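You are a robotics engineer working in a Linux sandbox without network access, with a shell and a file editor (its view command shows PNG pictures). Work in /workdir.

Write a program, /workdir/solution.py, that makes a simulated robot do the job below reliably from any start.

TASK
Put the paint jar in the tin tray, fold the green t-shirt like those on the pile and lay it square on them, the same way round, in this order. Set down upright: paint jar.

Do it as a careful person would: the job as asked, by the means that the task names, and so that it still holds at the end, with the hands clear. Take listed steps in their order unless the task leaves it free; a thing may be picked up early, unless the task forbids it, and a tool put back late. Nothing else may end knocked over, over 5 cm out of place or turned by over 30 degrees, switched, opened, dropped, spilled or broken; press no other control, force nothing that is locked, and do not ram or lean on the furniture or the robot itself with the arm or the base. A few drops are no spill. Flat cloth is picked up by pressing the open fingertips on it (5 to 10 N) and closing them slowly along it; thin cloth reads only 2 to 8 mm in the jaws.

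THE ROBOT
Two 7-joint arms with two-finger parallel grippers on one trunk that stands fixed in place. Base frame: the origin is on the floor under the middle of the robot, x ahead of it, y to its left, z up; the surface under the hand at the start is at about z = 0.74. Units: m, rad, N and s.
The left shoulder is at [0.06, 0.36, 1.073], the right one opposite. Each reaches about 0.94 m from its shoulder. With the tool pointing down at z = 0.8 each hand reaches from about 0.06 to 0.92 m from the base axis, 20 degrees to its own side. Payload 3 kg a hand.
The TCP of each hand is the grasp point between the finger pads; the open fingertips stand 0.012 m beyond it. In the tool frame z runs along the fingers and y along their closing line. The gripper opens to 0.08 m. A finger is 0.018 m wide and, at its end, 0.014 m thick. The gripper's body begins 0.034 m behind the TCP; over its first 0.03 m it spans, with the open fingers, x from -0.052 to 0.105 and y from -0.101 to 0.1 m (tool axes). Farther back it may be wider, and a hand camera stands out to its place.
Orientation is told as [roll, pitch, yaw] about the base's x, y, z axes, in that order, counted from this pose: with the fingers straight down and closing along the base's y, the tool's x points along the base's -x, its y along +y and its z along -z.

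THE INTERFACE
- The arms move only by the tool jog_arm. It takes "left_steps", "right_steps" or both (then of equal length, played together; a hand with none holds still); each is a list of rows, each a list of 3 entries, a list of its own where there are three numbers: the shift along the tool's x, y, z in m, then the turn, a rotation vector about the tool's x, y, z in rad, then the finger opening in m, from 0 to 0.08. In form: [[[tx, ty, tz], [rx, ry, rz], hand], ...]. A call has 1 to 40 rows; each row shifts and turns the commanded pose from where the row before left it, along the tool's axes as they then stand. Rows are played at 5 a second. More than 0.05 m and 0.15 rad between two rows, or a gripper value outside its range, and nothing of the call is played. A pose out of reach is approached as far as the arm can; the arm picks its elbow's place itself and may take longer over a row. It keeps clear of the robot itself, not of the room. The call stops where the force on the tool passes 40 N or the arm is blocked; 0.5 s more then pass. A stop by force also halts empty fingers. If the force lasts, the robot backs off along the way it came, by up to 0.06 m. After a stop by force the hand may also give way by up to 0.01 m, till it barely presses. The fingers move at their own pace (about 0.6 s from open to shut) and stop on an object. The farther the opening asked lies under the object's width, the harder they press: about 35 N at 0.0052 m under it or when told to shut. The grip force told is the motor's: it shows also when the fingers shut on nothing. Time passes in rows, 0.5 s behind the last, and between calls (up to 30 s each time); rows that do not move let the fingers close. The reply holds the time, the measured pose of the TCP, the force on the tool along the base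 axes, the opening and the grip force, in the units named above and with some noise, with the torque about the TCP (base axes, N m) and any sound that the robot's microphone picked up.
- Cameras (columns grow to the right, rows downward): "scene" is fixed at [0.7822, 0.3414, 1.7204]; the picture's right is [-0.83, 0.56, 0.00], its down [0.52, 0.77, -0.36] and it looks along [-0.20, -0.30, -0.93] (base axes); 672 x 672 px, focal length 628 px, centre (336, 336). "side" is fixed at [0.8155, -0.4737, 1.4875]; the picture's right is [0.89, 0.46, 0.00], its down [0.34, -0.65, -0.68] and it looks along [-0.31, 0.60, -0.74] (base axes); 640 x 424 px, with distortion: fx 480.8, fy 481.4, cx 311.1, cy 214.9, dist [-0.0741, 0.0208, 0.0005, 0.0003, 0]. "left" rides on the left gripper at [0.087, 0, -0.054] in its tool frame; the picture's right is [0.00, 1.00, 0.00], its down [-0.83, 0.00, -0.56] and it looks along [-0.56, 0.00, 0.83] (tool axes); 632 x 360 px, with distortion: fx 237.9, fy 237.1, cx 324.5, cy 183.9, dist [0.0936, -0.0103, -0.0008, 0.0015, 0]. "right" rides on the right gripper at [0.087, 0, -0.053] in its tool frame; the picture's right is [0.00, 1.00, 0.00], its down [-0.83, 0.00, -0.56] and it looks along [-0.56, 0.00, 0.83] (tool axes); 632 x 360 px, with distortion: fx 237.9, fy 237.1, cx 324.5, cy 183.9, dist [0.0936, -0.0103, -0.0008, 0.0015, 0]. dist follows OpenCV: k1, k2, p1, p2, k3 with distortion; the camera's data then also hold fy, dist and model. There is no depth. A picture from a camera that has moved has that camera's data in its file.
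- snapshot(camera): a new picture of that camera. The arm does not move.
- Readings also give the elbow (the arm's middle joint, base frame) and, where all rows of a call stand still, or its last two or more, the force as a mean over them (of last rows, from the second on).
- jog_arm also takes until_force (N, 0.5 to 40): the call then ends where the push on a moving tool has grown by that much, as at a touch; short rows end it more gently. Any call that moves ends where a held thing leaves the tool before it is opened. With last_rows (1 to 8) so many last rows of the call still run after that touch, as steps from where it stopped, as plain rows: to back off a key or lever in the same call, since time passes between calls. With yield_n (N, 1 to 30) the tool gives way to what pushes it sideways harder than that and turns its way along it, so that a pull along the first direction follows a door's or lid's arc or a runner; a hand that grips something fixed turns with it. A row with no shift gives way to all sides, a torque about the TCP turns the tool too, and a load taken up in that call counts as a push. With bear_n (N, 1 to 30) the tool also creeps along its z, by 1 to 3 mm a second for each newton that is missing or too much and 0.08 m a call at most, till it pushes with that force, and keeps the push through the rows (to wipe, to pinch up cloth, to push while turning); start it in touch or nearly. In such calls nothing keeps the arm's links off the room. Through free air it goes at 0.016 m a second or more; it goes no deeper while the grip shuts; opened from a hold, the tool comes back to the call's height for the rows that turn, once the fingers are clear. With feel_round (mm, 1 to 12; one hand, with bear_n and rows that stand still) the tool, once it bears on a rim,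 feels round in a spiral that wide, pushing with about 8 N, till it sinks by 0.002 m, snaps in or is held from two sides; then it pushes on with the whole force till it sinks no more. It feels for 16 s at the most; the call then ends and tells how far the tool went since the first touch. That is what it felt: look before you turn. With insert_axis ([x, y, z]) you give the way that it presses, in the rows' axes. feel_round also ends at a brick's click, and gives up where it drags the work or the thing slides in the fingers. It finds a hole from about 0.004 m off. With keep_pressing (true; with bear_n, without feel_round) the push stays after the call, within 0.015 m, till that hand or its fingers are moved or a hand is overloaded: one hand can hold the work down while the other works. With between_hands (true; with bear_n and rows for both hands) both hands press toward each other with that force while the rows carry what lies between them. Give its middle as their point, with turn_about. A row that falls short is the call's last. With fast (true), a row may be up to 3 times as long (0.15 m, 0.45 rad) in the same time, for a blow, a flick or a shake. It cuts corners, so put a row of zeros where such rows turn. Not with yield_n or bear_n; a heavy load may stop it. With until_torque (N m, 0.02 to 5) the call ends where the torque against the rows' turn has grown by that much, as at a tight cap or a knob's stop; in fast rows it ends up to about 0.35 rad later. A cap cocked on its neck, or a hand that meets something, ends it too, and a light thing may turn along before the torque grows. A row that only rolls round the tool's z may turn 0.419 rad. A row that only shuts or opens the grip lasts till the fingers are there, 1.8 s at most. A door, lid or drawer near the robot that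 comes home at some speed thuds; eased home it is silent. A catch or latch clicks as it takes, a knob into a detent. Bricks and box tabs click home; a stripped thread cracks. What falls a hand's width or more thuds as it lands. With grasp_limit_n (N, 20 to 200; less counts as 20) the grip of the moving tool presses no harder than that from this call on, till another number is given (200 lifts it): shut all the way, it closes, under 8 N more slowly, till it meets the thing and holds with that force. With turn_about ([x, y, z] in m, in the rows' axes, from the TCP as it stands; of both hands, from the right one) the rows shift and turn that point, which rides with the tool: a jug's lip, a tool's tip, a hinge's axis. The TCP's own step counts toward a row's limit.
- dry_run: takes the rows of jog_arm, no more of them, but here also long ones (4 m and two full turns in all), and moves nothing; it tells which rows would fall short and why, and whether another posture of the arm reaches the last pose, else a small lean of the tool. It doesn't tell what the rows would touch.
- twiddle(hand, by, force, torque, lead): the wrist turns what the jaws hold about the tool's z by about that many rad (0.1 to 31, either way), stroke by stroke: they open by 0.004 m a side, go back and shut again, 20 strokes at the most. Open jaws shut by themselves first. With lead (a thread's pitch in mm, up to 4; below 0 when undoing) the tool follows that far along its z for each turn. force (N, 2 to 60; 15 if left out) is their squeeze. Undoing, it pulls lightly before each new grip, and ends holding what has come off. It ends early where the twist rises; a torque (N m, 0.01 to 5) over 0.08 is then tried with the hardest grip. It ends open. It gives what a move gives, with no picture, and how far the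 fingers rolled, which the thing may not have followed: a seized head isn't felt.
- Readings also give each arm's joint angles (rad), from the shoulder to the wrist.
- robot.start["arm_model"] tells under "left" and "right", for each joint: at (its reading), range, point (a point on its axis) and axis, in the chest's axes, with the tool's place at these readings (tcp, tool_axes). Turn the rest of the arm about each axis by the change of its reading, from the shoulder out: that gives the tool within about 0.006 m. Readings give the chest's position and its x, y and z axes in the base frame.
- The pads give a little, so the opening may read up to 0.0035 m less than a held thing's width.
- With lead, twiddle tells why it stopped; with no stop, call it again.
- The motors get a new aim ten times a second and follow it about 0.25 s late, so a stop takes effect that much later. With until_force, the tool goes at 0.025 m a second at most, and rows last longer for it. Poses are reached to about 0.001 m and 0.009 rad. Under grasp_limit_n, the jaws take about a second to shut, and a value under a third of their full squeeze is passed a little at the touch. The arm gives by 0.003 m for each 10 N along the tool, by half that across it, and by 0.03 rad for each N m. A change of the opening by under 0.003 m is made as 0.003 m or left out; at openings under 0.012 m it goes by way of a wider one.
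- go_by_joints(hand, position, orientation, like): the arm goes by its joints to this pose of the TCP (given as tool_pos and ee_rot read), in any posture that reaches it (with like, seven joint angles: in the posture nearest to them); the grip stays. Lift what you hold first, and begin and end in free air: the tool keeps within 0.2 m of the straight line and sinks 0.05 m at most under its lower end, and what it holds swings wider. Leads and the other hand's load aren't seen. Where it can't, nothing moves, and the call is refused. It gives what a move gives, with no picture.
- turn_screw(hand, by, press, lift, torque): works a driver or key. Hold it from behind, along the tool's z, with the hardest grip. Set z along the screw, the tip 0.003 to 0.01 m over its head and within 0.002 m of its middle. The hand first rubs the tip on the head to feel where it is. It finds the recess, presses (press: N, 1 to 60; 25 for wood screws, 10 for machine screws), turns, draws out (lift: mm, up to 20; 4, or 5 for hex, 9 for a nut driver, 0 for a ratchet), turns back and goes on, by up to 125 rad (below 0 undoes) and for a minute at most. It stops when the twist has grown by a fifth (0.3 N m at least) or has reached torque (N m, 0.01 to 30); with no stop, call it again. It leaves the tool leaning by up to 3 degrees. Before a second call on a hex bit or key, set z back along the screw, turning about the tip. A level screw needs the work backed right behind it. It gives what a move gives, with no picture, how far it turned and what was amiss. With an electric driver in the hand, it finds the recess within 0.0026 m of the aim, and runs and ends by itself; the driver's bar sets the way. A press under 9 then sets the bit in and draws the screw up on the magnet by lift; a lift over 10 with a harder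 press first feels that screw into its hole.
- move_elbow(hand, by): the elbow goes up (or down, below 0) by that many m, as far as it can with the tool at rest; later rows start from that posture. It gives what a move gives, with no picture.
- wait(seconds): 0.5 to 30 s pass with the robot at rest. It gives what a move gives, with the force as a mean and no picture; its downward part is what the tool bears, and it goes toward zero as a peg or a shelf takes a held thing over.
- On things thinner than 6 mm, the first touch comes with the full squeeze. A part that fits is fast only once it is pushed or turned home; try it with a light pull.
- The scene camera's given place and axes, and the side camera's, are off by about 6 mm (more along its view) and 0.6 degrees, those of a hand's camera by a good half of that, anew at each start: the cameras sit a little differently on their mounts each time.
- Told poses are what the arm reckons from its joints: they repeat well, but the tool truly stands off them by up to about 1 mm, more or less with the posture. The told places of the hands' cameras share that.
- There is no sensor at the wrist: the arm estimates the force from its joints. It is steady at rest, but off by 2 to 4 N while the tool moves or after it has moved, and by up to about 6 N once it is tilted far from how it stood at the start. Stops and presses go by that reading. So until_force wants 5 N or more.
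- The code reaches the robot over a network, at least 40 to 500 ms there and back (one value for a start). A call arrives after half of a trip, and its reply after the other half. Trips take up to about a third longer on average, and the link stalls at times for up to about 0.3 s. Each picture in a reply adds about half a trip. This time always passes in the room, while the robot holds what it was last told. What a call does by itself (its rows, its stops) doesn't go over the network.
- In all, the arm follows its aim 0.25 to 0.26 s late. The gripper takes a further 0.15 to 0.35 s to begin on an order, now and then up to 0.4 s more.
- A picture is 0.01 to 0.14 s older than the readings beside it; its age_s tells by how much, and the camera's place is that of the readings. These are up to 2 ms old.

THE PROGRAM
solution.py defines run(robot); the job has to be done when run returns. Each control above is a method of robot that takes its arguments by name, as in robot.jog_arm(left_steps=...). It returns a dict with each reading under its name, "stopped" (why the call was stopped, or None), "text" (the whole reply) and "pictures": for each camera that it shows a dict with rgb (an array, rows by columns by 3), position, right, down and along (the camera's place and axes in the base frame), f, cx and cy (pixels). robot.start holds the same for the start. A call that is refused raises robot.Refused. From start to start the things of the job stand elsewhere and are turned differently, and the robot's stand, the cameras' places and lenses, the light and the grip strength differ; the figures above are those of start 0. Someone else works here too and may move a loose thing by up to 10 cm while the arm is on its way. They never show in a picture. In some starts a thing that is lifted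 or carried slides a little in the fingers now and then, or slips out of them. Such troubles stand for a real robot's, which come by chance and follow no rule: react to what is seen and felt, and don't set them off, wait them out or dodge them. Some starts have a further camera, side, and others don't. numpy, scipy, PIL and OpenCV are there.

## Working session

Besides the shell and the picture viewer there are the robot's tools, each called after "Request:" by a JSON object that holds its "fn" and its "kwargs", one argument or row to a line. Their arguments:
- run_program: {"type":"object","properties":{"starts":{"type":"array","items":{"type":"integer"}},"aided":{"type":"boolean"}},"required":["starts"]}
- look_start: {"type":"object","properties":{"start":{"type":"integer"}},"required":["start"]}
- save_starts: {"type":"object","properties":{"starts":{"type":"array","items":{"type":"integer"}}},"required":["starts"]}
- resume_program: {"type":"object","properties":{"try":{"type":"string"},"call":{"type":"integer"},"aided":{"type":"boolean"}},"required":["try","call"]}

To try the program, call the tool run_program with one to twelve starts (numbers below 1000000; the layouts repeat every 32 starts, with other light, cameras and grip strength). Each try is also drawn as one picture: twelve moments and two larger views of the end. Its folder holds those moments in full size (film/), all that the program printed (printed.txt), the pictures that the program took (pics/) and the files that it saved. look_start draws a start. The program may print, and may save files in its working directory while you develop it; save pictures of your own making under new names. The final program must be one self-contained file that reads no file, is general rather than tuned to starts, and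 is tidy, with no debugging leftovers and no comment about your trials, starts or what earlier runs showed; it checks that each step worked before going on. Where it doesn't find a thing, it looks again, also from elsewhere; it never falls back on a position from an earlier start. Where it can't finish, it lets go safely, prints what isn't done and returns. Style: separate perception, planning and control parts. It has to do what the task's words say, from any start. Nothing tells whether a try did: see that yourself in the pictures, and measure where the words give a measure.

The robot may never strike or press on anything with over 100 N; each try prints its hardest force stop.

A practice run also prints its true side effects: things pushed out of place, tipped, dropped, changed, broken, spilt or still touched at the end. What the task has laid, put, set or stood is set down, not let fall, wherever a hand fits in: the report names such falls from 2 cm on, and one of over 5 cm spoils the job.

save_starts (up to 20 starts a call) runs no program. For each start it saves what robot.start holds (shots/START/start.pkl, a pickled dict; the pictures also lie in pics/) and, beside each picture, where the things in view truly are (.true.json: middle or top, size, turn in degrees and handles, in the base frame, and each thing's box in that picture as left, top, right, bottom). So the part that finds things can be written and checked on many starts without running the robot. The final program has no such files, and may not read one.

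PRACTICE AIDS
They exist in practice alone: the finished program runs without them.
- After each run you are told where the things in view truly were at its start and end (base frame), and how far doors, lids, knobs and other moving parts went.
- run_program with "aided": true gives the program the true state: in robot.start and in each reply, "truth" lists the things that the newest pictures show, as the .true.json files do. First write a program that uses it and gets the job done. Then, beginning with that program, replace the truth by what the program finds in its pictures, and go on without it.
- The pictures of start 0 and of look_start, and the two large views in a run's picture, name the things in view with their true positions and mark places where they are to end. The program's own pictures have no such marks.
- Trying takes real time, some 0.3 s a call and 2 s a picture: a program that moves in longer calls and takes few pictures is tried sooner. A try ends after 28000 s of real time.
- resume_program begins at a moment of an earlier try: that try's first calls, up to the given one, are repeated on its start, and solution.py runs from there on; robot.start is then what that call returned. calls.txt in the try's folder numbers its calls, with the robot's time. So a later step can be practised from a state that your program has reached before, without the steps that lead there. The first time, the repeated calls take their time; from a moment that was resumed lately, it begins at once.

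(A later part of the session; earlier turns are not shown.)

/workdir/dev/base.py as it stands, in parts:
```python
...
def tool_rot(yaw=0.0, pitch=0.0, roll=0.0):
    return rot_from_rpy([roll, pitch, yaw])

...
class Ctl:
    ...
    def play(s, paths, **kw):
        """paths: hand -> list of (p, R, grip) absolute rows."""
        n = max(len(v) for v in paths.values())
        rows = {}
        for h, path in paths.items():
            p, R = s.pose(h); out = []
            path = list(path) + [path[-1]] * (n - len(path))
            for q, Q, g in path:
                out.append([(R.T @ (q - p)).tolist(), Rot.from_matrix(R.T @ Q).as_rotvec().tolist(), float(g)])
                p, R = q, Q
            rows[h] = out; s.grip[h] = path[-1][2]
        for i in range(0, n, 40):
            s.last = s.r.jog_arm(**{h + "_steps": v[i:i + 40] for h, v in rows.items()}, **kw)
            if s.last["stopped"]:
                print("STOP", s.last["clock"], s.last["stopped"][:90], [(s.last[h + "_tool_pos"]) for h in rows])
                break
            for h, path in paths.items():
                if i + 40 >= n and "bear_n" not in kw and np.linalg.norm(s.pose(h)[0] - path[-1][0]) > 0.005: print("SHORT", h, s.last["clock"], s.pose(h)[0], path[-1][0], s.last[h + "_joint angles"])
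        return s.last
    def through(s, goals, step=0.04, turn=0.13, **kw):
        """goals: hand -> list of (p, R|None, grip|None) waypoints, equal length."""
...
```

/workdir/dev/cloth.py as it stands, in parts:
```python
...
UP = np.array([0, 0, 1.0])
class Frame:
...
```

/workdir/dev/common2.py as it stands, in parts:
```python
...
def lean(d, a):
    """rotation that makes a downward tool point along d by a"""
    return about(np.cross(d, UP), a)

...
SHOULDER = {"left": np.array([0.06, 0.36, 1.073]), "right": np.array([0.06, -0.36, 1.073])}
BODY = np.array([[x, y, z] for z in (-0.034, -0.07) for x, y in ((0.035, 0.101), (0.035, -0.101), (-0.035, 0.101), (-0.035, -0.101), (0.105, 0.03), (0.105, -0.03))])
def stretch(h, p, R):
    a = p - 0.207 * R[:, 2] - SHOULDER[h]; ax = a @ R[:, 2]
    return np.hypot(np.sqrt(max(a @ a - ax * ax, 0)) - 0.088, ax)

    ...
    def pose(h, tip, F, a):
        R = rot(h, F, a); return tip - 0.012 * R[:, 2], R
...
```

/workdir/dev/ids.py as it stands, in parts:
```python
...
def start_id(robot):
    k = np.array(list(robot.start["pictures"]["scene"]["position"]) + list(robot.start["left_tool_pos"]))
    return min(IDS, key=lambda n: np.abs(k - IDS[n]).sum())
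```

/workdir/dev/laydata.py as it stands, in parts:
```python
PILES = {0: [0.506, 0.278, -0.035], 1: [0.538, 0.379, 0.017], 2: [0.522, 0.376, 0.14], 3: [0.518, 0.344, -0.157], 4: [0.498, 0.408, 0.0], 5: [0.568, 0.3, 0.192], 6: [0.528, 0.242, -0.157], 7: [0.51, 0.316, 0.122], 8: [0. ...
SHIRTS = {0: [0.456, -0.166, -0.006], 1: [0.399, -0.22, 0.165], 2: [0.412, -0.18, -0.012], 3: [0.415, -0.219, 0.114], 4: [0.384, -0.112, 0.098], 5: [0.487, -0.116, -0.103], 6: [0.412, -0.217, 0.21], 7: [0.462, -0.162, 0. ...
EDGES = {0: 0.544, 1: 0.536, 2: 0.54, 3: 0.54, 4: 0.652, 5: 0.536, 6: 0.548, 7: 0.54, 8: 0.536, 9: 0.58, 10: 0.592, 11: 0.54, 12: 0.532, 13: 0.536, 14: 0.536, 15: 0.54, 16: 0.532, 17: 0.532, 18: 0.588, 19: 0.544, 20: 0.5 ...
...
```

View /workdir/tmp/a.png

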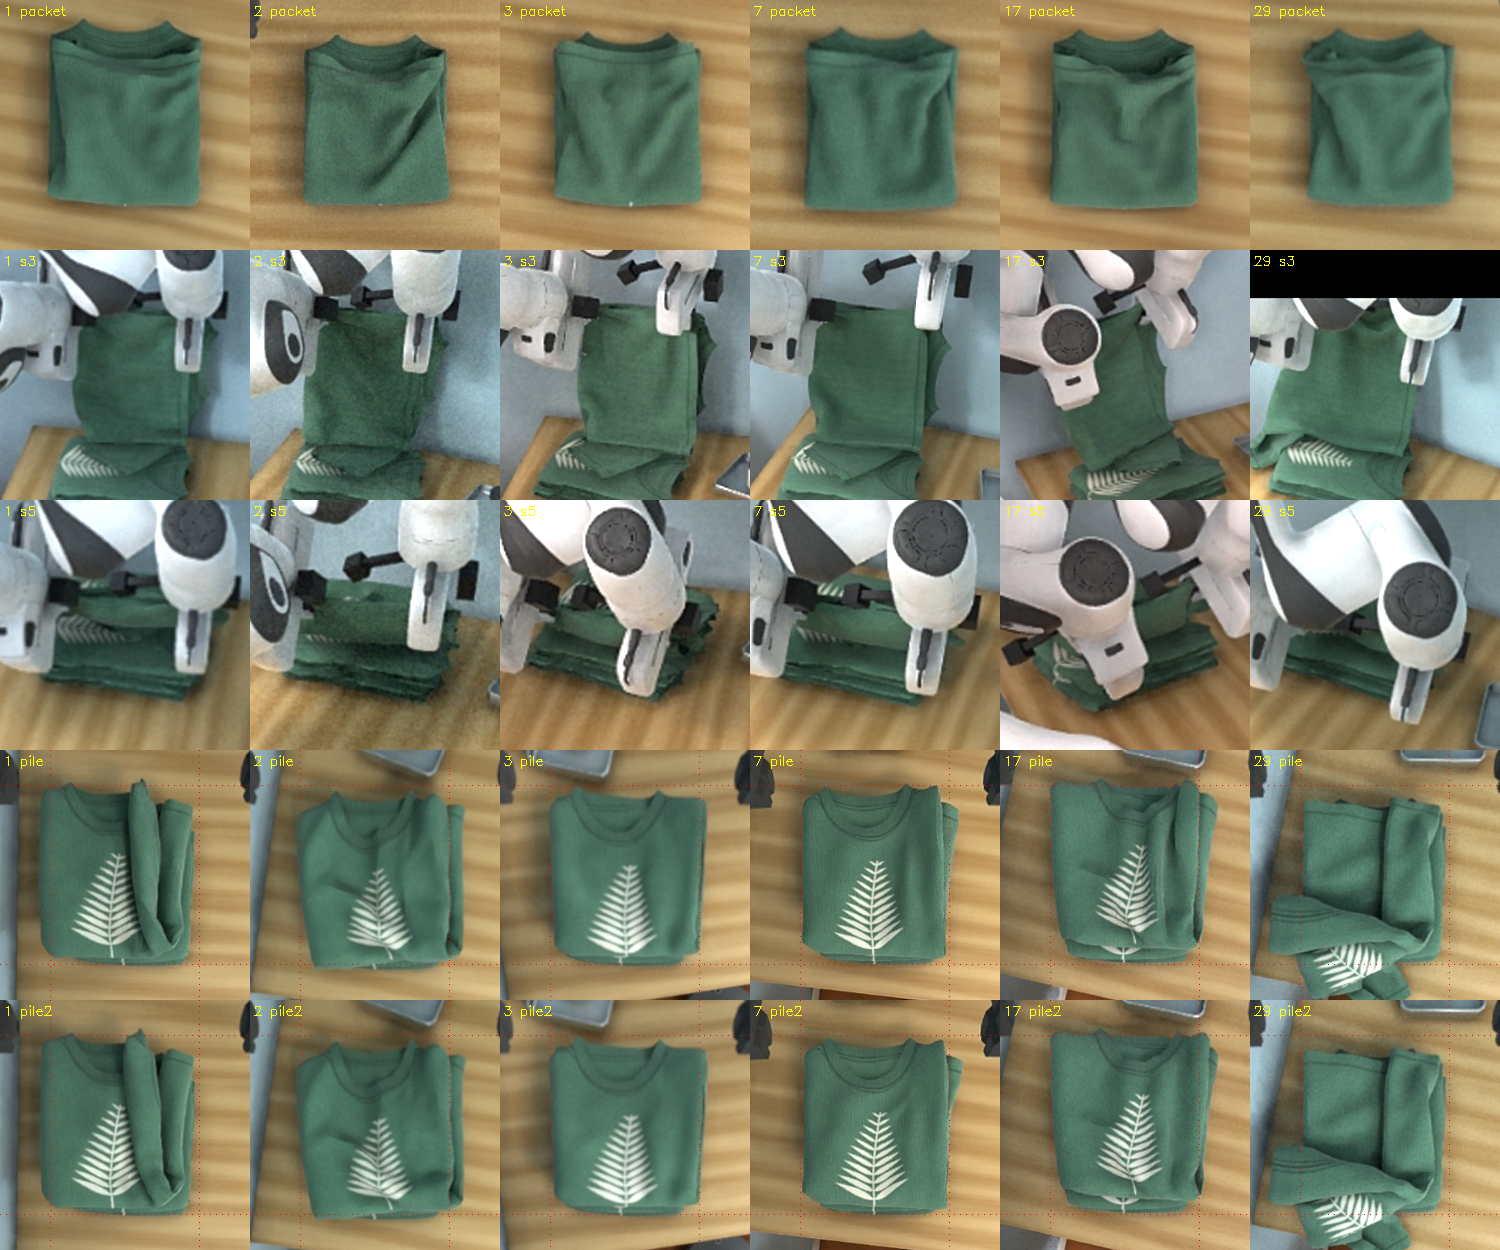

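```bash
cd /workdir; cat > dev/turn.py <<'EOF'

def wrist_bend(h, tip, tilt):
    """angle of the wrist's bending joint, elbow up, with the tool tilted away from the shoulder"""
    d = tip - SHOULDER[h]
    r = np.hypot(d[0], d[1]) - 0.219 * np.sin(tilt) - 0.088 * np.cos(tilt)
    z = d[2] + 0.219 * np.cos(tilt) - 0.088 * np.sin(tilt)
    far = np.hypot(r, z)
    fore = np.arccos(np.clip((far ** 2 + 0.393 ** 2 - 0.327 ** 2) / (2 * far * 0.393), -1, 1)) + 0.211 - np.arctan2(z, r)
    return np.pi / 2 - tilt - fore

def near_rot(tip, F, most=1.3, bend=-0.25, e0=0.35):
    tilt = next((t for t in np.arange(most, 0.3, -0.02) if wrist_bend("right", tip, t) > bend), 0.3)
    d = tip - SHOULDER["right"]; az = np.arctan2(d[1], d[0]) - F.yaw
    e = max(e0, np.arcsin(np.sin(tilt) * np.cos(az)))
    a = np.arccos(min(1.0, np.cos(tilt) / np.cos(e)))
    return lean(F.v, a) @ lean(F.u, e) @ tool_rot(F.yaw), a, e

def turn_plan(G, P, t0, U, wall, depth=0.03, W=0.19, hend=0.82, over=0.022, n=14, hk=0.8, du=0.008, dv=0.003, a2=0.7, bend=-0.25, mid=1.3, a1=0.0):
    H = ("left", "right"); r = W - depth + 0.008
    at = lambda tip, R: (tip - 0.012 * R[:, 2], R)
    far = lambda tip, F, a: at(tip, lean(F.v, a) @ tool_rot(F.yaw))
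    near = lambda tip, F, most=1.3: at(tip, near_rot(tip, F, most, bend)[0])
    Up = {h: U[h] - 0.1145 + du for h in H}
    stop = {h: P.at(Up[h], -W / 2 + depth + dv + 0.5 * (hend - 0.80), hend) for h in H}
    tip = {h: P.at(Up[h], W / 2 + over, 0.782 + r) for h in H}
    for a1 in np.arange(a1, 1.31, 0.05):
        q, Q = far(tip["left"], P, a1)
        if (q + BODY @ Q.T)[:, 1].max() < wall: break
    pts = lambda h: [t0[h] + UP * 0.11 - G.v * 0.01, t0[h] + UP * (r + 0.07), tip[h] - P.v * 0.16 + UP * 0.04, tip[h] + UP * 0.035]
    goals = {"left": [far(p, F, a) for p, F, a in zip(pts("left"), (G, G, P, P), (0, 0, 0, a1))],
             "right": [near(p, F, m) for p, F, m in zip(pts("right"), (G, G, P, P), (0.4, min(mid, 0.7), mid, 1.3))]}
    rows = {h: [] for h in H}
    for k in range(n + 1):
        a = np.pi / 2 * k / n; s = hk * np.sin(a) + (1 - hk) * k / n; d = hk * (1 - np.cos(a)) + (1 - hk) * k / n
        p = {h: tip[h] + (stop[h] - tip[h]) * [s, s, d] for h in H}
        rows["left"].append((*far(p["left"], P, a1 + (a2 - a1) * s), 0.0))
        rows["right"].append((*near(p["right"], P, 1.3 - 0.45 * d), 0.0))
    info = "a1 %.2f right top %.2f/%.2f end %.2f/%.2f st %.3f" % (a1, *near_rot(tip["right"], P, 1.3, bend)[1:], *near_rot(stop["right"], P, 0.85, bend)[1:], stretch("right", *rows["right"][0][:2]))
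    return goals, rows, info

def packet_of(n, reach=0.73):
    x, y, yaw = SHIRTS[n]; F = Frame((x, y), yaw); D = 0.0
    while np.linalg.norm((F.at(0.385 - D, 0.08) - SHOULDER["left"])[:2]) > reach and D < 0.3: D += 0.005
    return Frame(F.at(0.21 - D, 0), yaw)
EOF
cat > tmp/t.py <<'EOF'
import sys
src="".join(open("dev/%s.py"%f).read() for f in "base cloth ids laydata common2 turn".split()); exec(src)
for n in range(32):
    G=packet_of(n); P=Frame(PILES[n][:2],PILES[n][2]); U={"left":0.185,"right":0.024}
    t0={h:G.at(U[h],0.065,0.745) for h in U}
    print(n,PILES[n],EDGES[n],G.o[:2].round(2),round(G.yaw,2),turn_plan(G,P,t0,U,EDGES[n])[2])
EOF
python3 tmp/t.py
```

```text
0 [0.506, 0.278, -0.035] 0.544 [ 0.46 -0.17] -0.01 a1 0.00 right top 0.94/0.35 end 0.54/0.35 st 0.616
1 [0.538, 0.379, 0.017] 0.536 [ 0.46 -0.21] 0.17 a1 0.80 right top 1.27/0.43 end 0.71/0.37 st 0.722
2 [0.522, 0.376, 0.14] 0.54 [ 0.45 -0.18] -0.01 a1 0.85 right top 1.10/0.50 end 0.65/0.44 st 0.690
3 [0.518, 0.344, -0.157] 0.54 [ 0.44 -0.22] 0.11 a1 0.25 right top 1.15/0.35 end 0.65/0.35 st 0.695
4 [0.498, 0.408, 0.0] 0.652 [ 0.52 -0.1 ] 0.1 a1 0.00 right top 1.28/0.37 end 0.75/0.35 st 0.734
5 [0.568, 0.3, 0.192] 0.536 [ 0.48 -0.11] -0.1 a1 0.00 right top 0.90/0.57 end 0.51/0.49 st 0.633
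6 [0.528, 0.242, -0.157] 0.548 [ 0.48 -0.2 ] 0.21 a1 0.00 right top 0.91/0.35 end 0.51/0.35 st 0.609
7 [0.51, 0.316, 0.122] 0.54 [ 0.47 -0.16] 0.03 a1 0.15 right top 0.95/0.46 end 0.56/0.40 st 0.631
8 [0.523, 0.34, 0.314] 0.536 [ 0.47 -0.2 ] 0.18 a1 0.70 right top 0.88/0.61 end 0.50/0.53 st 0.632
9 [0.484, 0.356, 0.192] 0.58 [ 0.52 -0.12] 0.13 a1 0.25 right top 0.96/0.48 end 0.59/0.43 st 0.649
10 [0.481, 0.356, -0.297] 0.592 [ 0.54 -0.13] 0.27 a1 0.00 right top 1.22/0.35 end 0.68/0.35 st 0.704
11 [0.567, 0.358, -0.157] 0.54 [ 0.45 -0.16] -0.06 a1 0.45 right top 1.28/0.35 end 0.72/0.35 st 0.736
12 [0.572, 0.329, 0.017] 0.532 [ 0.44 -0.2 ] 0.05 a1 0.30 right top 1.09/0.46 end 0.65/0.40 st 0.685
13 [0.427, 0.287, -0.105] 0.536 [ 0.47 -0.11] 0.04 a1 0.00 right top 0.91/0.35 end 0.51/0.35 st 0.602
14 [0.483, 0.363, -0.052] 0.536 [ 0.49 -0.14] 0.03 a1 0.60 right top 1.13/0.35 end 0.65/0.35 st 0.686
15 [0.511, 0.311, -0.017] 0.54 [ 0.46 -0.13] -0.13 a1 0.00 right top 1.00/0.36 end 0.58/0.35 st 0.645
16 [0.472, 0.367, 0.035] 0.532 [ 0.44 -0.18] -0.02 a1 0.75 right top 1.09/0.36 end 0.63/0.35 st 0.675
17 [0.418, 0.343, 0.227] 0.532 [ 0.48 -0.17] 0.12 a1 0.70 right top 0.91/0.43 end 0.54/0.38 st 0.611
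18 [0.539, 0.298, 0.0] 0.588 [ 0.47 -0.16] 0.02 a1 0.00 right top 0.99/0.40 end 0.60/0.36 st 0.643
19 [0.486, 0.224, 0.105] 0.544 [ 0.52 -0.2 ] 0.36 a1 0.00 right top 0.78/0.41 end 0.43/0.35 st 0.546
20 [0.516, 0.228, 0.157] 0.532 [ 0.45 -0.19] 0.04 a1 0.00 right top 0.77/0.47 end 0.44/0.41 st 0.555
21 [0.512, 0.299, 0.157] 0.532 [ 0.47 -0.18] 0.06 a1 0.05 right top 0.89/0.48 end 0.52/0.41 st 0.613
22 [0.418, 0.286, -0.087] 0.544 [ 0.45 -0.14] -0.17 a1 0.00 right top 0.89/0.35 end 0.49/0.35 st 0.597
23 [0.506, 0.234, 0.14] 0.538 [ 0.46 -0.16] -0.0 a1 0.00 right top 0.78/0.45 end 0.46/0.39 st 0.558
24 [0.524, 0.378, 0.175] 0.544 [ 0.51 -0.2 ] 0.33 a1 0.90 right top 1.09/0.53 end 0.64/0.47 st 0.688
25 [0.431, 0.298, 0.07] 0.54 [ 0.47 -0.14] -0.04 a1 0.00 right top 0.89/0.35 end 0.51/0.35 st 0.593
26 [0.482, 0.374, -0.157] 0.536 [ 0.45 -0.15] -0.1 a1 0.65 right top 1.26/0.35 end 0.68/0.35 st 0.711
27 [0.576, 0.492, 0.157] 0.636 [ 0.52 -0.07] -0.01 a1 1.05 right top 1.25/0.55 end 0.73/0.48 st 0.821
28 [0.43, 0.283, -0.209] 0.536 [ 0.45 -0.18] 0.01 a1 0.00 right top 0.94/0.35 end 0.51/0.35 st 0.611
29 [0.568, 0.385, 0.209] 0.548 [ 0.46 -0.17] -0.01 a1 0.95 right top 1.21/0.62 end 0.64/0.54 st 0.714
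30 [0.529, 0.238, 0.227] 0.544 [ 0.47 -0.17] 0.08 a1 0.00 right top 0.74/0.53 end 0.41/0.44 st 0.560
31 [0.419, 0.309, -0.052] 0.54 [ 0.48 -0.17] 0.12 a1 0.00 right top 0.94/0.35 end 0.54/0.35 st 0.613
```

```bash
cd /workdir; cat > dev/e20.py <<'EOF'

TESTS = {4: [1, 2, 16, 17, 26, 22, 13, 3], 27: [24, 29, 14, 8, 11, 25, 0, 10]}
def run(robot):
    c = Ctl(robot); H = ("left", "right")
    home = {h: (c.pose(h)[0], robot.start[h + "_joint angles"]) for h in H}
    for n in TESTS[start_id(robot)]:
        G = packet_of(n); P = Frame(PILES[n][:2], PILES[n][2]); U = {"left": 0.185, "right": 0.024}
        t0 = {h: G.at(U[h], 0.065, 0.745) for h in U}
        goals, rows, info = turn_plan(G, P, t0, U, EDGES[n], hend=0.845)
        rot = lambda h, a: lean(G.v, a) @ lean(G.u, 0.35 * (h == "right")) @ tool_rot(G.yaw)
        log = []
        def note():
            q = c.last["right_joint angles"]; log.append("%.2f,%.2f|%.1f,%.2f" % (*c.last["left_elbow"][1:], q[4], q[5]))
        try:
            c.through({"left": [(t0["left"] + 0.15 * UP + 0.08 * G.v, rot("left", -0.2), 0.03), (t0["left"] + 0.08 * UP,)],
                       "right": [(t0["right"] + 0.15 * UP - 0.04 * G.u - 0.08 * G.v, rot("right", -0.2), 0.03), (t0["right"] + 0.08 * UP,)]}, step=0.048, turn=0.145)
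            c.through({h: goals[h][:3] for h in H}, step=0.03, turn=0.12); note()
            c.through({h: goals[h][3:] + rows[h][:1] for h in H}, step=0.03, turn=0.12); note()
            c.through({h: rows[h][1:] for h in H}, step=0.048, turn=0.145); note()
            c.through({"left": [(c.pose("left")[0] - 0.05 * P.v + 0.06 * UP,), (c.pose("left")[0] + 0.15 * UP, tool_rot(0))],
                       "right": [(c.pose("right")[0] - 0.07 * P.v + 0.04 * UP,), ([0.5, -0.05, 0.9], tool_rot(0))]}, step=0.048, turn=0.145); note()
        except Exception as e: print("EXC", str(e)[:80])
        print(n, info, " ".join(log), "t %.0f real %.0f" % (c.last["clock"], time.time() - c.t0))
        if abs(c.last["left_elbow"][1] - 0.33) > 0.12 or abs(c.last["right_joint angles"][4]) > 1:
            for h in ("right", "left"):
                try: c.last = robot.go_by_joints(hand=h, position=home[h][0].tolist(), orientation=[0, 0, 0], like=home[h][1])
                except Exception as e: print("EXC2", str(e)[:80])
EOF
cat dev/base.py dev/cloth.py dev/ids.py dev/laydata.py dev/common2.py dev/turn.py dev/e20.py > solution.py; python3 -c "import solution"
```

```text
(no output)
```

Request:
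{"fn": "run_program", "kwargs": {
  "starts": [4,27],
  "aided": true
}}

```text
start 4: the program ran to its end; ended at 146 s after 46 calls; force stops 0; side effects: none; picture: runs/023_start4/film.png
truly, at the start (base frame, m): paint jar middle [0.697, 0.277, 0.764], turned -109.0 degrees; tin tray top [0.767, 0.484, 0.744], turned -104.0 degrees; green t-shirt middle [0.614, -0.089, 0.742], its own corners (two of the hem, then the upper outer ends) [[0.4, -0.278, 0.742], [0.367, 0.054, 0.742], [0.704, 0.173, 0.743], [0.753, -0.329, 0.743]], the middle of its top edge [0.816, -0.07, 0.742], 100% lying open; folded green t-shirt middle [0.498, 0.408, 0.771], turned -90.0 degrees; folded green t-shirt middle [0.496, 0.399, 0.75], turned -93.0 degrees
truly, at the end (base frame, m): paint jar middle [0.697, 0.277, 0.764], turned -109.0 degrees; tin tray top [0.767, 0.484, 0.744], turned -104.0 degrees; green t-shirt middle [0.614, -0.089, 0.742], its own corners (two of the hem, then the upper outer ends) [[0.4, -0.278, 0.742], [0.367, 0.054, 0.742], [0.704, 0.173, 0.743], [0.753, -0.329, 0.743]], the middle of its top edge [0.816, -0.07, 0.742], 100% lying open; folded green t-shirt middle [0.498, 0.408, 0.771], turned -90.0 degrees; folded green t-shirt middle [0.496, 0.399, 0.75], turned -93.0 degrees; tin tray middle [0.767, 0.484, 0.75], turned -104.0 degrees
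0.3217 0.9919] [0.50511567 0.3146479  0.85417811] [0.269, -0.143, -0.122, 2.44, -0.262, 0.941, 0.536]
SHORT right 72.0 [0.3654 0.2173 0.9972] [0.34340913 0.27896383 0.85425495] [2.855, -1.386, -1.564, 2.159, -2.086, 0.958, 2.072]
17 a1 0.70 right top 0.91/0.43 end 0.58/0.39 st 0.611 0.36,1.40|-2.1,0.97 0.36,1.40|-2.1,0.96 0.36,1.40|-2.1,0.96 0.39,1.40|-1.4,1.40 t 74 real 83
EXC2 it found no way there; nothing moved
SHORT left 83.3 [0.5942 0.1217 0.9982] [0.55281121 0.31925493 1.002     ] [-0.051, 0.208, 0.49, 2.026, -0.117, 0.93, 0.37]
SHORT right 83.3 [0.4369 0.1077 0.9965] [0.38838022 0.33656256 0.99726984] [2.581, -1.721, -1.44, 2.368, -2.236, 1.337, 2.07]
SHORT left 84.1 [0.5925 0.1481 0.9979] [0.57669265 0.47011414 0.95955301] [-0.063, 0.178, 0.468, 2.058, -0.154, 0.942, 0.361]
SHORT right 84.1 [0.4381 0.1172 0.9966] [0.41306574 0.49250117 0.95344058] [2.602, -1.721, -1.445, 2.346, -2.251, 1.318, 2.075]
SHORT left 85.3 [0.5908 0.1867 0.9936] [0.55214973 0.31507636 0.85417811] [-0.079, 0.141, 0.435, 2.112, -0.222, 0.932, 0.353]
SHORT right 85.3 [0.4379 0.1279 0.9958] [0.38910722 0.34115502 0.85344614] [2.63, -1.721, -1.45, 2.321, -2.26, 1.302, 2.077]
26 a1 0.65 right top 1.26/0.35 end 0.72/0.35 st 0.711 0.33,1.37|-2.2,1.34 0.33,1.37|-2.3,1.32 0.34,1.38|-2.3,1.30 0.33,1.39|-1.4,1.46 t 88 real 103
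SHORT left 112.4 [0.4902 0.196  0.9395] [0.4925 0.2323 1.0035] [0.197, 0.068, 0.318, 2.349, -0.56, 1.038, 0.824]
SHORT right 112.4 [0.3538 0.1382 0.8967] [ 0.5  -0.05  0.9 ] [1.499, 0.326, -0.365, 2.414, 0.438, -0.082, 0.887]
22 a1 0.00 right top 0.89/0.35 end 0.54/0.35 st 0.597 0.35,1.40|0.5,-0.23 0.38,1.40|0.5,-0.18 0.29,1.35|0.5,-0.15 0.32,1.38|0.4,-0.08 t 112 real 135
SHORT left 123.8 [0.5173 0.3943 0.9794] [0.5173301  0.39512827 0.962     ] [0.328, -0.147, -0.405, 2.484, -0.08, 0.794, -0.127]
SHORT right 123.8 [0.3529 0.4028 0.9897] [0.35218901 0.40355497 0.95688224] [1.623, 0.841, -0.367, 1.431, 1.356, -0.115, 0.389]
SHORT left 124.8 [0.516  0.3778 0.9602] [0.50011756 0.23180214 0.85417811] [0.335, -0.113, -0.36, 2.512, -0.166, 0.737, 0.0]
SHORT right 124.8 [0.3527 0.4029 0.9897] [0.3360952  0.25084431 0.85455301] [1.623, 0.841, -0.368, 1.433, 1.356, -0.115, 0.389]
13 a1 0.00 right top 0.91/0.35 end 0.56/0.35 st 0.602 0.34,1.40|1.5,-0.30 0.38,1.40|1.4,-0.12 0.37,1.40|1.4,-0.12 0.40,1.40|0.5,0.71 t 128 real 156
3 a1 0.25 right top 1.15/0.35 end 0.70/0.35 st 0.695 0.34,1.39|0.9,-0.22 0.35,1.37|0.9,-0.15 0.25,1.33|0.9,-0.17 0.34,1.39|0.2,0.67 t 146 real 179

start 27: the program ran to its end; ended at 100 s after 42 calls; force stops 0; side effects: none; picture: runs/023_start27/film.png
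truly, at the start (base frame, m): paint jar middle [0.711, 0.314, 0.764], turned 139.0 degrees; tin tray top [0.839, 0.388, 0.744], turned -116.0 degrees; green t-shirt middle [0.669, -0.074, 0.742], its own corners (two of the hem, then the upper outer ends) [[0.436, -0.239, 0.742], [0.439, 0.094, 0.742], [0.786, 0.178, 0.743], [0.782, -0.327, 0.743]], the middle of its top edge [0.872, -0.075, 0.742], 100% lying open; folded green t-shirt middle [0.576, 0.492, 0.771], turned -81.0 degrees; folded green t-shirt middle [0.578, 0.49, 0.75], turned -84.0 degrees; tin tray middle [0.839, 0.388, 0.75], turned -116.0 degrees
truly, at the end (base frame, m): paint jar middle [0.711, 0.314, 0.764], turned 139.0 degrees; tin tray top [0.839, 0.388, 0.744], turned -116.0 degrees; green t-shirt middle [0.669, -0.074, 0.742], its own corners (two of the hem, then the upper outer ends) [[0.436, -0.239, 0.742], [0.439, 0.094, 0.742], [0.786, 0.178, 0.743], [0.782, -0.327, 0.743]], the middle of its top edge [0.872, -0.075, 0.742], 100% lying open; folded green t-shirt middle [0.576, 0.492, 0.771], turned -81.0 degrees; folded green t-shirt middle [0.578, 0.49, 0.75], turned -84.0 degrees; tin tray middle [0.839, 0.388, 0.75], turned -116.0 degrees
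01] [-1.812, -0.716, 2.855, 1.702, -0.709, -0.246, 2.082]
SHORT left 75.9 [0.506  0.3592 1.0295] [0.5028 0.4034 1.1098] [0.209, -0.251, -0.183, 2.456, -0.136, 0.951, 0.178]
SHORT right 75.9 [0.3591 0.281  0.9925] [ 0.5  -0.05  0.9 ] [-1.895, -0.454, 2.873, 2.025, -0.791, -0.284, 2.021]
25 a1 0.00 right top 0.89/0.35 end 0.56/0.35 st 0.593 0.29,1.34|-1.1,-0.30 0.38,1.40|-0.7,-0.27 0.37,1.40|-0.7,-0.25 0.38,1.40|-0.8,-0.28 t 76 real 85
SHORT left 77.4 [0.534  0.2827 1.0028] [ 0.64638658 -0.10214116  0.825     ] [0.283, -0.112, -0.119, 2.386, -0.03, 0.869, 0.236]
SHORT right 77.4 [0.3663 0.2334 0.9812] [ 0.48538948 -0.10117517  0.825     ] [-1.927, -0.368, 2.862, 2.142, -0.873, -0.237, 2.014]
SHORT left 79.3 [0.5793 0.125  0.9482] [0.58294723 0.2322794  1.002     ] [0.412, 0.222, 0.016, 2.117, -0.017, 0.81, 0.466]
SHORT right 79.3 [0.4053 0.1094 0.9381] [0.41741748 0.23026959 0.99800955] [-2.131, -0.258, 2.875, 2.347, -1.101, -0.209, 2.0]
SHORT left 82.4 [0.5879 0.3649 0.9919] [0.58854609 0.39218141 0.962     ] [0.15, 0.038, -0.162, 2.239, 0.014, 0.864, -0.051]
SHORT right 82.4 [0.422  0.3495 0.9833] [0.42321481 0.38888795 0.95668427] [-1.908, -0.716, 2.843, 1.676, -0.684, -0.283, 2.079]
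SHORT left 84.5 [0.588  0.3755 0.9596] [0.58279919 0.22805137 0.85417811] [0.152, 0.089, -0.166, 2.272, -0.077, 0.777, 0.01]
SHORT right 84.5 [0.4223 0.3567 0.9718] [0.41783865 0.23534613 0.85440586] [-1.922, -0.749, 2.864, 1.639, -0.682, -0.271, 2.077]
SHORT left 85.8 [0.5866 0.331  1.0307] [0.588  0.3755 1.1096] [0.197, -0.016, -0.124, 2.196, -0.082, 0.963, 0.087]
SHORT right 85.8 [0.4243 0.2632 1.0045] [ 0.5  -0.05  0.9 ] [-1.988, -0.478, 2.866, 1.972, -0.794, -0.309, 2.042]
0 a1 0.00 right top 0.94/0.35 end 0.58/0.35 st 0.616 0.30,1.36|-1.1,-0.21 0.36,1.39|-0.7,-0.28 0.36,1.38|-0.7,-0.27 0.36,1.39|-0.8,-0.31 t 86 real 100
SHORT left 87.3 [0.596  0.3039 1.0167] [ 0.7030945  -0.01732115  0.825     ] [0.216, 0.035, -0.101, 2.175, -0.049, 0.934, 0.147]
SHORT right 87.3 [0.43   0.2321 0.9938] [ 0.54779925 -0.05979921  0.825     ] [-2.039, -0.433, 2.875, 2.026, -0.935, -0.281, 2.084]
SHORT left 89.0 [0.6125 0.2543 0.9941] [0.5434791  0.29190934 1.002     ] [0.258, 0.131, -0.063, 2.112, -0.03, 0.902, 0.26]
SHORT right 89.0 [0.4441 0.193  0.9754] [0.38307205 0.33199284 0.99726984] [-2.096, -0.41, 2.868, 2.079, -1.051, -0.284, 2.082]
10 a1 0.00 right top 1.22/0.35 end 0.72/0.35 st 0.704 0.33,1.38|-1.1,-0.28 0.37,1.38|0.6,-0.07 0.29,1.35|0.6,-0.10 0.36,1.39|0.6,0.77 t 100 real 120
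```

```bash
cd /workdir; for s in 4 27; do grep -v "^SHORT left" runs/023_start$s/printed.txt | cut -c1-170 | awk '/^SHORT/{if(k++<1)print; next}{k=0;print}'; done; cat runs/023_start4/calls.txt | head -8 | cut -c1-200
```

```text
SHORT right 10.9 [0.4521 0.3491 0.9985] [0.44868668 0.484078   0.95320999] [0.082, 1.728, 1.67, 1.6, -2.377, 0.871, 2.072]
1 a1 0.80 right top 1.27/0.43 end 0.76/0.38 st 0.722 0.35,1.38|-2.4,0.94 0.35,1.38|-2.4,0.87 0.39,1.37|-2.4,0.84 0.37,1.39|-1.4,1.41 t 16 real 19
2 a1 0.85 right top 1.10/0.50 end 0.68/0.45 st 0.690 0.35,1.38|-0.0,-0.23 0.35,1.36|0.1,-0.24 0.31,1.31|0.0,-0.23 0.36,1.38|-0.1,0.66 t 41 real 45
16 a1 0.75 right top 1.09/0.36 end 0.68/0.35 st 0.675 0.36,1.39|0.1,-0.24 0.36,1.38|0.2,-0.24 0.31,1.34|0.2,-0.22 0.36,1.39|-0.1,0.65 t 60 real 67
SHORT right 69.2 [0.3658 0.2169 0.997 ] [0.34364646 0.27437862 0.99800955] [2.859, -1.381, -1.562, 2.159, -2.084, 0.969, 2.075]
17 a1 0.70 right top 0.91/0.43 end 0.58/0.39 st 0.611 0.36,1.40|-2.1,0.97 0.36,1.40|-2.1,0.96 0.36,1.40|-2.1,0.96 0.39,1.40|-1.4,1.40 t 74 real 83
EXC2 it found no way there; nothing moved
SHORT right 83.3 [0.4369 0.1077 0.9965] [0.38838022 0.33656256 0.99726984] [2.581, -1.721, -1.44, 2.368, -2.236, 1.337, 2.07]
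26 a1 0.65 right top 1.26/0.35 end 0.72/0.35 st 0.711 0.33,1.37|-2.2,1.34 0.33,1.37|-2.3,1.32 0.34,1.38|-2.3,1.30 0.33,1.39|-1.4,1.46 t 88 real 103
SHORT right 112.4 [0.3538 0.1382 0.8967] [ 0.5  -0.05  0.9 ] [1.499, 0.326, -0.365, 2.414, 0.438, -0.082, 0.887]
22 a1 0.00 right top 0.89/0.35 end 0.54/0.35 st 0.597 0.35,1.40|0.5,-0.23 0.38,1.40|0.5,-0.18 0.29,1.35|0.5,-0.15 0.32,1.38|0.4,-0.08 t 112 real 135
SHORT right 123.8 [0.3529 0.4028 0.9897] [0.35218901 0.40355497 0.95688224] [1.623, 0.841, -0.367, 1.431, 1.356, -0.115, 0.389]
13 a1 0.00 right top 0.91/0.35 end 0.56/0.35 st 0.602 0.34,1.40|1.5,-0.30 0.38,1.40|1.4,-0.12 0.37,1.40|1.4,-0.12 0.40,1.40|0.5,0.71 t 128 real 156
3 a1 0.25 right top 1.15/0.35 end 0.70/0.35 st 0.695 0.34,1.39|0.9,-0.22 0.35,1.37|0.9,-0.15 0.25,1.33|0.9,-0.17 0.34,1.39|0.2,0.67 t 146 real 179
SHORT right 10.6 [0.4264 0.4311 0.9921] [0.41802635 0.46874959 0.95479207] [0.351, 1.731, 1.66, 1.258, -2.445, 0.654, 2.065]
24 a1 0.90 right top 1.09/0.53 end 0.66/0.47 st 0.688 0.35,1.38|-2.2,0.83 0.35,1.37|-2.4,0.65 0.30,1.31|-2.2,0.74 0.36,1.38|-1.3,1.32 t 16 real 18
SHORT right 26.4 [ 0.4748 -0.1076  0.9689] [0.49086838 0.3174094  0.99668427] [0.347, -0.035, -0.042, 2.555, -1.597, -0.14, 2.056]
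29 a1 0.95 right top 1.21/0.62 end 0.68/0.55 st 0.714 0.20,1.26|-1.6,-0.14 0.33,1.34|-0.5,-0.24 0.32,1.33|-0.5,-0.26 0.33,1.36|-0.8,-0.41 t 36 real 40
SHORT right 37.0 [0.4751 0.2453 0.9695] [ 0.51031611 -0.0712958   0.825     ] [-2.087, -0.581, 2.868, 1.874, -0.937, -0.332, 2.058]
14 a1 0.60 right top 1.13/0.35 end 0.70/0.35 st 0.686 0.28,1.33|-1.2,-0.30 0.36,1.38|-0.4,-0.23 0.29,1.34|-0.5,-0.22 0.30,1.37|-0.7,-0.22 t 47 real 54
SHORT right 48.8 [0.4099 0.1682 0.8948] [ 0.48443948 -0.13381817  0.825     ] [-2.03, -0.456, 2.857, 2.169, -0.995, -0.176, 2.059]
8 a1 0.70 right top 0.88/0.61 end 0.54/0.55 st 0.632 0.26,1.33|-1.1,-0.17 0.34,1.37|-0.8,-0.26 0.34,1.37|-0.8,-0.26 0.34,1.38|-1.0,-0.32 t 57 real 64
SHORT right 58.7 [0.4326 0.2376 0.981 ] [ 0.47776116 -0.09834117  0.825     ] [-2.047, -0.471, 2.876, 1.96, -1.093, -0.243, 2.077]
11 a1 0.45 right top 1.28/0.35 end 0.77/0.35 st 0.736 0.28,1.34|-1.2,-0.21 0.35,1.36|-0.3,-0.21 0.35,1.35|-0.2,-0.18 0.35,1.37|-0.6,-0.45 t 67 real 76
SHORT right 68.7 [0.4803 0.2313 0.9649] [ 0.50036783 -0.07258826  0.825     ] [-2.079, -0.567, 2.852, 1.932, -0.831, -0.353, 2.08]
25 a1 0.00 right top 0.89/0.35 end 0.56/0.35 st 0.593 0.29,1.34|-1.1,-0.30 0.38,1.40|-0.7,-0.27 0.37,1.40|-0.7,-0.25 0.38,1.40|-0.8,-0.28 t 76 real 85
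SHORT right 77.4 [0.3663 0.2334 0.9812] [ 0.48538948 -0.10117517  0.825     ] [-1.927, -0.368, 2.862, 2.142, -0.873, -0.237, 2.014]
0 a1 0.00 right top 0.94/0.35 end 0.58/0.35 st 0.616 0.30,1.36|-1.1,-0.21 0.36,1.39|-0.7,-0.28 0.36,1.38|-0.7,-0.27 0.36,1.39|-0.8,-0.31 t 86 real 100
SHORT right 87.3 [0.43   0.2321 0.9938] [ 0.54779925 -0.05979921  0.825     ] [-2.039, -0.433, 2.875, 2.026, -0.935, -0.281, 2.084]
10 a1 0.00 right top 1.22/0.35 end 0.72/0.35 st 0.704 0.33,1.38|-1.1,-0.28 0.37,1.38|0.6,-0.07 0.29,1.35|0.6,-0.10 0.36,1.39|0.6,0.77 t 100 real 120
1 3.1 s jog_arm
2 10.0 s jog_arm
3 10.9 s jog_arm
4 13.3 s jog_arm
5 15.9 s jog_arm
6 19.9 s go_by_joints
7 21.9 s go_by_joints
8 24.9 s jog_arm
```

```bash
cd /workdir; python3 - <<'EOF'
s=open('dev/turn.py').read()
a=s.index("def near_rot"); b=s.index("def turn_plan")
s=s[:a]+'''def near_rot(tip, F, most=1.3, bend=0.12, e0=0.35):
    d = tip - SHOULDER["right"]; az = np.arctan2(d[1], d[0]) - F.yaw
    def rot(tilt):
        e = max(e0, np.arcsin(np.sin(tilt) * np.cos(az)))
        a = np.arccos(min(1.0, np.cos(tilt) / np.cos(e)))
        return lean(F.v, a) @ lean(F.u, e) @ tool_rot(F.yaw), a, e
    tilt = next((t for t in np.arange(most, 0.3, -0.02) if wrist_bend("right", tip, t) > bend), 0.3)
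    while tilt < 1.2 and stretch("right", tip - 0.012 * rot(tilt)[0][:, 2], rot(tilt)[0]) > 0.70: tilt += 0.02
    return rot(tilt)

'''+s[b:]
s=s.replace("bend=-0.25, mid=1.3, a1=0.0):","bend=0.12, mid=1.3, a1=0.0, el=-0.3):")
s=s.replace("far = lambda tip, F, a: at(tip, lean(F.v, a) @ tool_rot(F.yaw))","far = lambda tip, F, a, k=1: at(tip, lean(F.v, a) @ lean(F.u, el * k) @ tool_rot(F.yaw))")
s=s.replace("[far(p, F, a) for p, F, a in zip(pts(\"left\"), (G, G, P, P), (0, 0, 0, a1))]","[far(p, F, a, k) for p, F, a, k in zip(pts(\"left\"), (G, G, P, P), (0, 0, 0, a1), (0, 0.3, 1, 1))]")
open('dev/turn.py','w').write(s)
s=open('dev/e20.py').read()
s=s.replace('''        if abs(c.last["left_elbow"][1] - 0.33) > 0.12 or abs(c.last["right_joint angles"][4]) > 1:''','''        if abs(c.last["left_elbow"][1] - 0.33) > 0.12 or abs(c.last["right_joint angles"][4]) > 0.6 or abs(c.last["right_joint angles"][2]) > 0.9:''')
s=s.replace('''"%.2f,%.2f|%.1f,%.2f" % (*c.last["left_elbow"][1:], q[4], q[5])''','''"%.2f|%.1f,%.1f,%.2f" % (c.last["left_elbow"][1], q[2], q[4], q[5])''')
open('dev/e20.py','w').write(s)
s=open('dev/base.py').read()
s=s.replace('''print("SHORT", h, s.last["clock"], s.pose(h)[0], path[-1][0], s.last[h + "_joint angles"])''','''print("SHORT", h, s.last["clock"], (path[-1][0] - s.pose(h)[0]).round(3), np.round(s.last[h + "_joint angles"], 1))''')
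open('dev/base.py','w').write(s)
EOF
python3 tmp/t.py | cut -d' ' -f1,9- | tr '\n' ';' | sed 's/right top//g'
cat dev/base.py dev/cloth.py dev/ids.py dev/laydata.py dev/common2.py dev/turn.py dev/e20.py > solution.py; python3 -c "import solution"
```

```text
0 -0.01 a1 0.00  0.67/0.35 end 0.22/0.35 st 0.631;1 0.17 a1 0.90  1.16/0.42 end 0.43/0.35 st 0.716;2 -0.01 a1 1.00  0.82/0.42 end 0.41/0.35 st 0.692;3 0.11 a1 0.20  0.85/0.35 end 0.35/0.35 st 0.698;4 ] 0.1 a1 0.00  1.17/0.35 end 0.43/0.35 st 0.729;5 -0.1 a1 0.10  0.64/0.45 end 0.32/0.35 st 0.646;6 ] 0.21 a1 0.00  0.64/0.35 end 0.18/0.35 st 0.627;7 0.03 a1 0.20  0.68/0.37 end 0.26/0.35 st 0.644;8 ] 0.18 a1 0.80  0.62/0.48 end 0.31/0.36 st 0.645;9 0.13 a1 0.30  0.72/0.40 end 0.32/0.35 st 0.658;10 0.27 a1 0.00  1.17/0.35 end 0.38/0.35 st 0.704;11 -0.06 a1 0.35  1.17/0.35 end 0.43/0.35 st 0.730;12 ] 0.05 a1 0.35  0.81/0.38 end 0.38/0.35 st 0.688;13 0.04 a1 0.00  0.64/0.35 end 0.12/0.35 st 0.621;14 0.03 a1 0.65  0.83/0.35 end 0.35/0.35 st 0.690;15 -0.13 a1 0.00  0.71/0.35 end 0.29/0.35 st 0.656;16 -0.02 a1 0.85  0.80/0.35 end 0.32/0.35 st 0.680;17 0.12 a1 0.80  0.64/0.35 end 0.22/0.35 st 0.627;18 0.02 a1 0.00  0.71/0.35 end 0.29/0.35 st 0.655;19 ] 0.36 a1 0.00  0.55/0.35 end 0.00/0.35 st 0.566;20 0.04 a1 0.00  0.54/0.36 end 0.00/0.35 st 0.576;21 0.06 a1 0.10  0.65/0.38 end 0.22/0.35 st 0.627;22 -0.17 a1 0.00  0.62/0.35 end 0.12/0.35 st 0.617;23 -0.0 a1 0.00  0.55/0.35 end 0.00/0.35 st 0.579;24 ] 0.33 a1 1.00  0.79/0.44 end 0.41/0.35 st 0.691;25 -0.04 a1 0.00  0.62/0.35 end 0.12/0.35 st 0.611;26 -0.1 a1 0.60  1.17/0.35 end 0.38/0.35 st 0.708;27 -0.01 a1 1.20  1.14/0.53 end 1.12/0.62 st 0.815;28 0.01 a1 0.00  0.64/0.35 end 0.12/0.35 st 0.633;29 -0.01 a1 1.05  1.11/0.60 end 0.43/0.39 st 0.709;30 0.08 a1 0.00  0.53/0.41 end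 0.12/0.35 st 0.579;31 0.12 a1 0.00  0.67/0.35 end 0.18/0.35 st 0.630;
```

Request:
{"fn": "run_program", "kwargs": {
  "starts": [4,27],
  "aided": true
}}

```text
start 4: the program ran to its end; ended at 141 s after 42 calls; force stops 0; side effects: none; picture: runs/024_start4/film.png
truly, at the start (base frame, m): paint jar middle [0.697, 0.277, 0.764], turned -109.0 degrees; tin tray top [0.767, 0.484, 0.744], turned -104.0 degrees; green t-shirt middle [0.614, -0.089, 0.742], its own corners (two of the hem, then the upper outer ends) [[0.4, -0.278, 0.742], [0.367, 0.054, 0.742], [0.704, 0.173, 0.743], [0.753, -0.329, 0.743]], the middle of its top edge [0.816, -0.07, 0.742], 100% lying open; folded green t-shirt middle [0.498, 0.408, 0.771], turned -90.0 degrees; folded green t-shirt middle [0.496, 0.399, 0.75], turned -93.0 degrees
truly, at the end (base frame, m): paint jar middle [0.697, 0.277, 0.764], turned -109.0 degrees; tin tray top [0.767, 0.484, 0.744], turned -104.0 degrees; green t-shirt middle [0.614, -0.089, 0.742], its own corners (two of the hem, then the upper outer ends) [[0.4, -0.278, 0.742], [0.367, 0.054, 0.742], [0.704, 0.173, 0.743], [0.753, -0.329, 0.743]], the middle of its top edge [0.816, -0.07, 0.742], 100% lying open; folded green t-shirt middle [0.498, 0.408, 0.771], turned -90.0 degrees; folded green t-shirt middle [0.496, 0.399, 0.75], turned -93.0 degrees; tin tray middle [0.767, 0.484, 0.75], turned -104.0 degrees
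1 a1 0.90 right top 1.16/0.42 end 0.49/0.35 st 0.716 0.35|0.1,-0.3,0.15 0.34|0.0,-0.1,-0.11 0.30|-0.0,-0.3,0.13 0.36|0.3,-0.1,0.65 t 17 real 15
2 a1 1.00 right top 0.82/0.42 end 0.43/0.35 st 0.692 0.35|0.2,-0.3,0.15 0.33|0.1,-0.3,0.12 0.30|0.1,-0.4,0.17 0.36|0.3,-0.1,0.65 t 35 real 30
16 a1 0.85 right top 0.80/0.35 end 0.38/0.35 st 0.680 0.35|0.3,-0.6,0.23 0.34|0.2,-0.6,0.18 0.30|0.1,-0.7,0.29 0.36|0.5,-0.2,0.66 t 52 real 46
17 a1 0.80 right top 0.64/0.35 end 0.29/0.35 st 0.627 0.36|0.5,-0.6,0.19 0.35|0.3,-0.7,0.20 0.30|0.2,-0.8,0.27 0.37|0.5,-0.2,0.67 t 68 real 63
26 a1 0.60 right top 1.17/0.35 end 0.43/0.35 st 0.708 0.35|0.2,-0.8,0.31 0.36|-0.5,0.1,-0.14 0.30|-0.4,0.0,0.25 0.36|-0.2,0.1,0.65 t 86 real 84
22 a1 0.00 right top 0.62/0.35 end 0.22/0.35 st 0.617 0.34|-0.1,-0.6,0.28 0.37|-0.2,-0.3,0.22 0.30|-0.3,-0.4,0.35 0.50|-0.1,0.1,0.65 t 103 real 102
13 a1 0.00 right top 0.64/0.35 end 0.22/0.35 st 0.621 0.34|0.4,-0.9,0.38 0.36|-0.1,-0.6,0.23 0.28|-0.2,-0.4,0.37 0.28|-0.1,0.1,0.65 t 125 real 125
3 a1 0.20 right top 0.85/0.35 end 0.41/0.35 st 0.698 0.40|-0.1,-0.5,0.21 0.44|-0.1,-0.3,0.20 0.37|-0.2,-0.4,0.26 0.36|0.2,-0.1,0.65 t 141 real 145

start 27: the program ran to its end; ended at 139 s after 42 calls; force stops 0; side effects: none; picture: runs/024_start27/film.png
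truly, at the start (base frame, m): paint jar middle [0.711, 0.314, 0.764], turned 139.0 degrees; tin tray top [0.839, 0.388, 0.744], turned -116.0 degrees; green t-shirt middle [0.669, -0.074, 0.742], its own corners (two of the hem, then the upper outer ends) [[0.436, -0.239, 0.742], [0.439, 0.094, 0.742], [0.786, 0.178, 0.743], [0.782, -0.327, 0.743]], the middle of its top edge [0.872, -0.075, 0.742], 100% lying open; folded green t-shirt middle [0.576, 0.492, 0.771], turned -81.0 degrees; folded green t-shirt middle [0.578, 0.49, 0.75], turned -84.0 degrees; tin tray middle [0.839, 0.388, 0.75], turned -116.0 degrees
truly, at the end (base frame, m): paint jar middle [0.711, 0.314, 0.764], turned 139.0 degrees; tin tray top [0.839, 0.388, 0.744], turned -116.0 degrees; green t-shirt middle [0.669, -0.074, 0.742], its own corners (two of the hem, then the upper outer ends) [[0.436, -0.239, 0.742], [0.439, 0.094, 0.742], [0.786, 0.178, 0.743], [0.782, -0.327, 0.743]], the middle of its top edge [0.872, -0.075, 0.742], 100% lying open; folded green t-shirt middle [0.576, 0.492, 0.771], turned -81.0 degrees; folded green t-shirt middle [0.578, 0.49, 0.75], turned -84.0 degrees; tin tray middle [0.839, 0.388, 0.75], turned -116.0 degrees
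24 a1 1.00 right top 0.79/0.44 end 0.43/0.35 st 0.691 0.35|0.4,-0.7,0.21 0.33|0.3,-0.6,0.19 0.30|0.3,-0.7,0.23 0.36|0.7,-0.3,0.67 t 17 real 14
29 a1 1.05 right top 1.11/0.60 end 0.46/0.41 st 0.709 0.36|0.3,-0.6,0.18 0.32|-0.1,-0.4,-0.16 0.29|0.2,-0.5,0.15 0.36|0.5,-0.2,0.66 t 36 real 31
14 a1 0.65 right top 0.83/0.35 end 0.41/0.35 st 0.690 0.35|0.4,-0.9,0.31 0.35|0.0,-0.5,0.19 0.29|-0.0,-0.6,0.26 0.36|0.3,-0.1,0.65 t 53 real 48
8 a1 0.80 right top 0.62/0.48 end 0.35/0.38 st 0.645 0.35|0.3,-0.5,0.17 0.33|0.2,-0.5,0.17 0.28|0.2,-0.5,0.16 0.35|0.4,-0.1,0.65 t 70 real 66
SHORT left 80.3 [-0.001 -0.001 -0.036] [ 0.2  0.4 -0.2  1.7 -0.3  1.3 -0. ]
SHORT right 80.3 [ 0.001  0.006 -0.035] [ 1.1  1.5 -0.2  0.4 -0.   0.1  1.6]
11 a1 0.35 right top 1.17/0.35 end 0.49/0.35 st 0.730 0.33|0.2,-0.8,0.25 0.35|-0.2,-0.0,0.09 0.26|-0.2,-0.1,0.18 0.34|0.0,-0.0,0.66 t 86 real 84
25 a1 0.00 right top 0.62/0.35 end 0.22/0.35 st 0.611 0.34|0.2,-0.6,0.23 0.37|0.1,-0.6,0.19 0.28|0.0,-0.7,0.34 0.35|0.2,-0.1,0.65 t 102 real 101
0 a1 0.00 right top 0.67/0.35 end 0.29/0.35 st 0.631 0.32|0.3,-0.6,0.24 0.35|0.1,-0.7,0.20 0.24|0.1,-0.8,0.29 0.33|0.4,-0.2,0.66 t 118 real 115
10 a1 0.00 right top 1.17/0.35 end 0.43/0.35 st 0.704 0.34|-0.2,-0.6,0.31 0.35|-0.8,0.2,-0.06 0.26|-0.6,0.2,0.31 0.36|-1.0,0.5,0.74 t 134 real 135
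```

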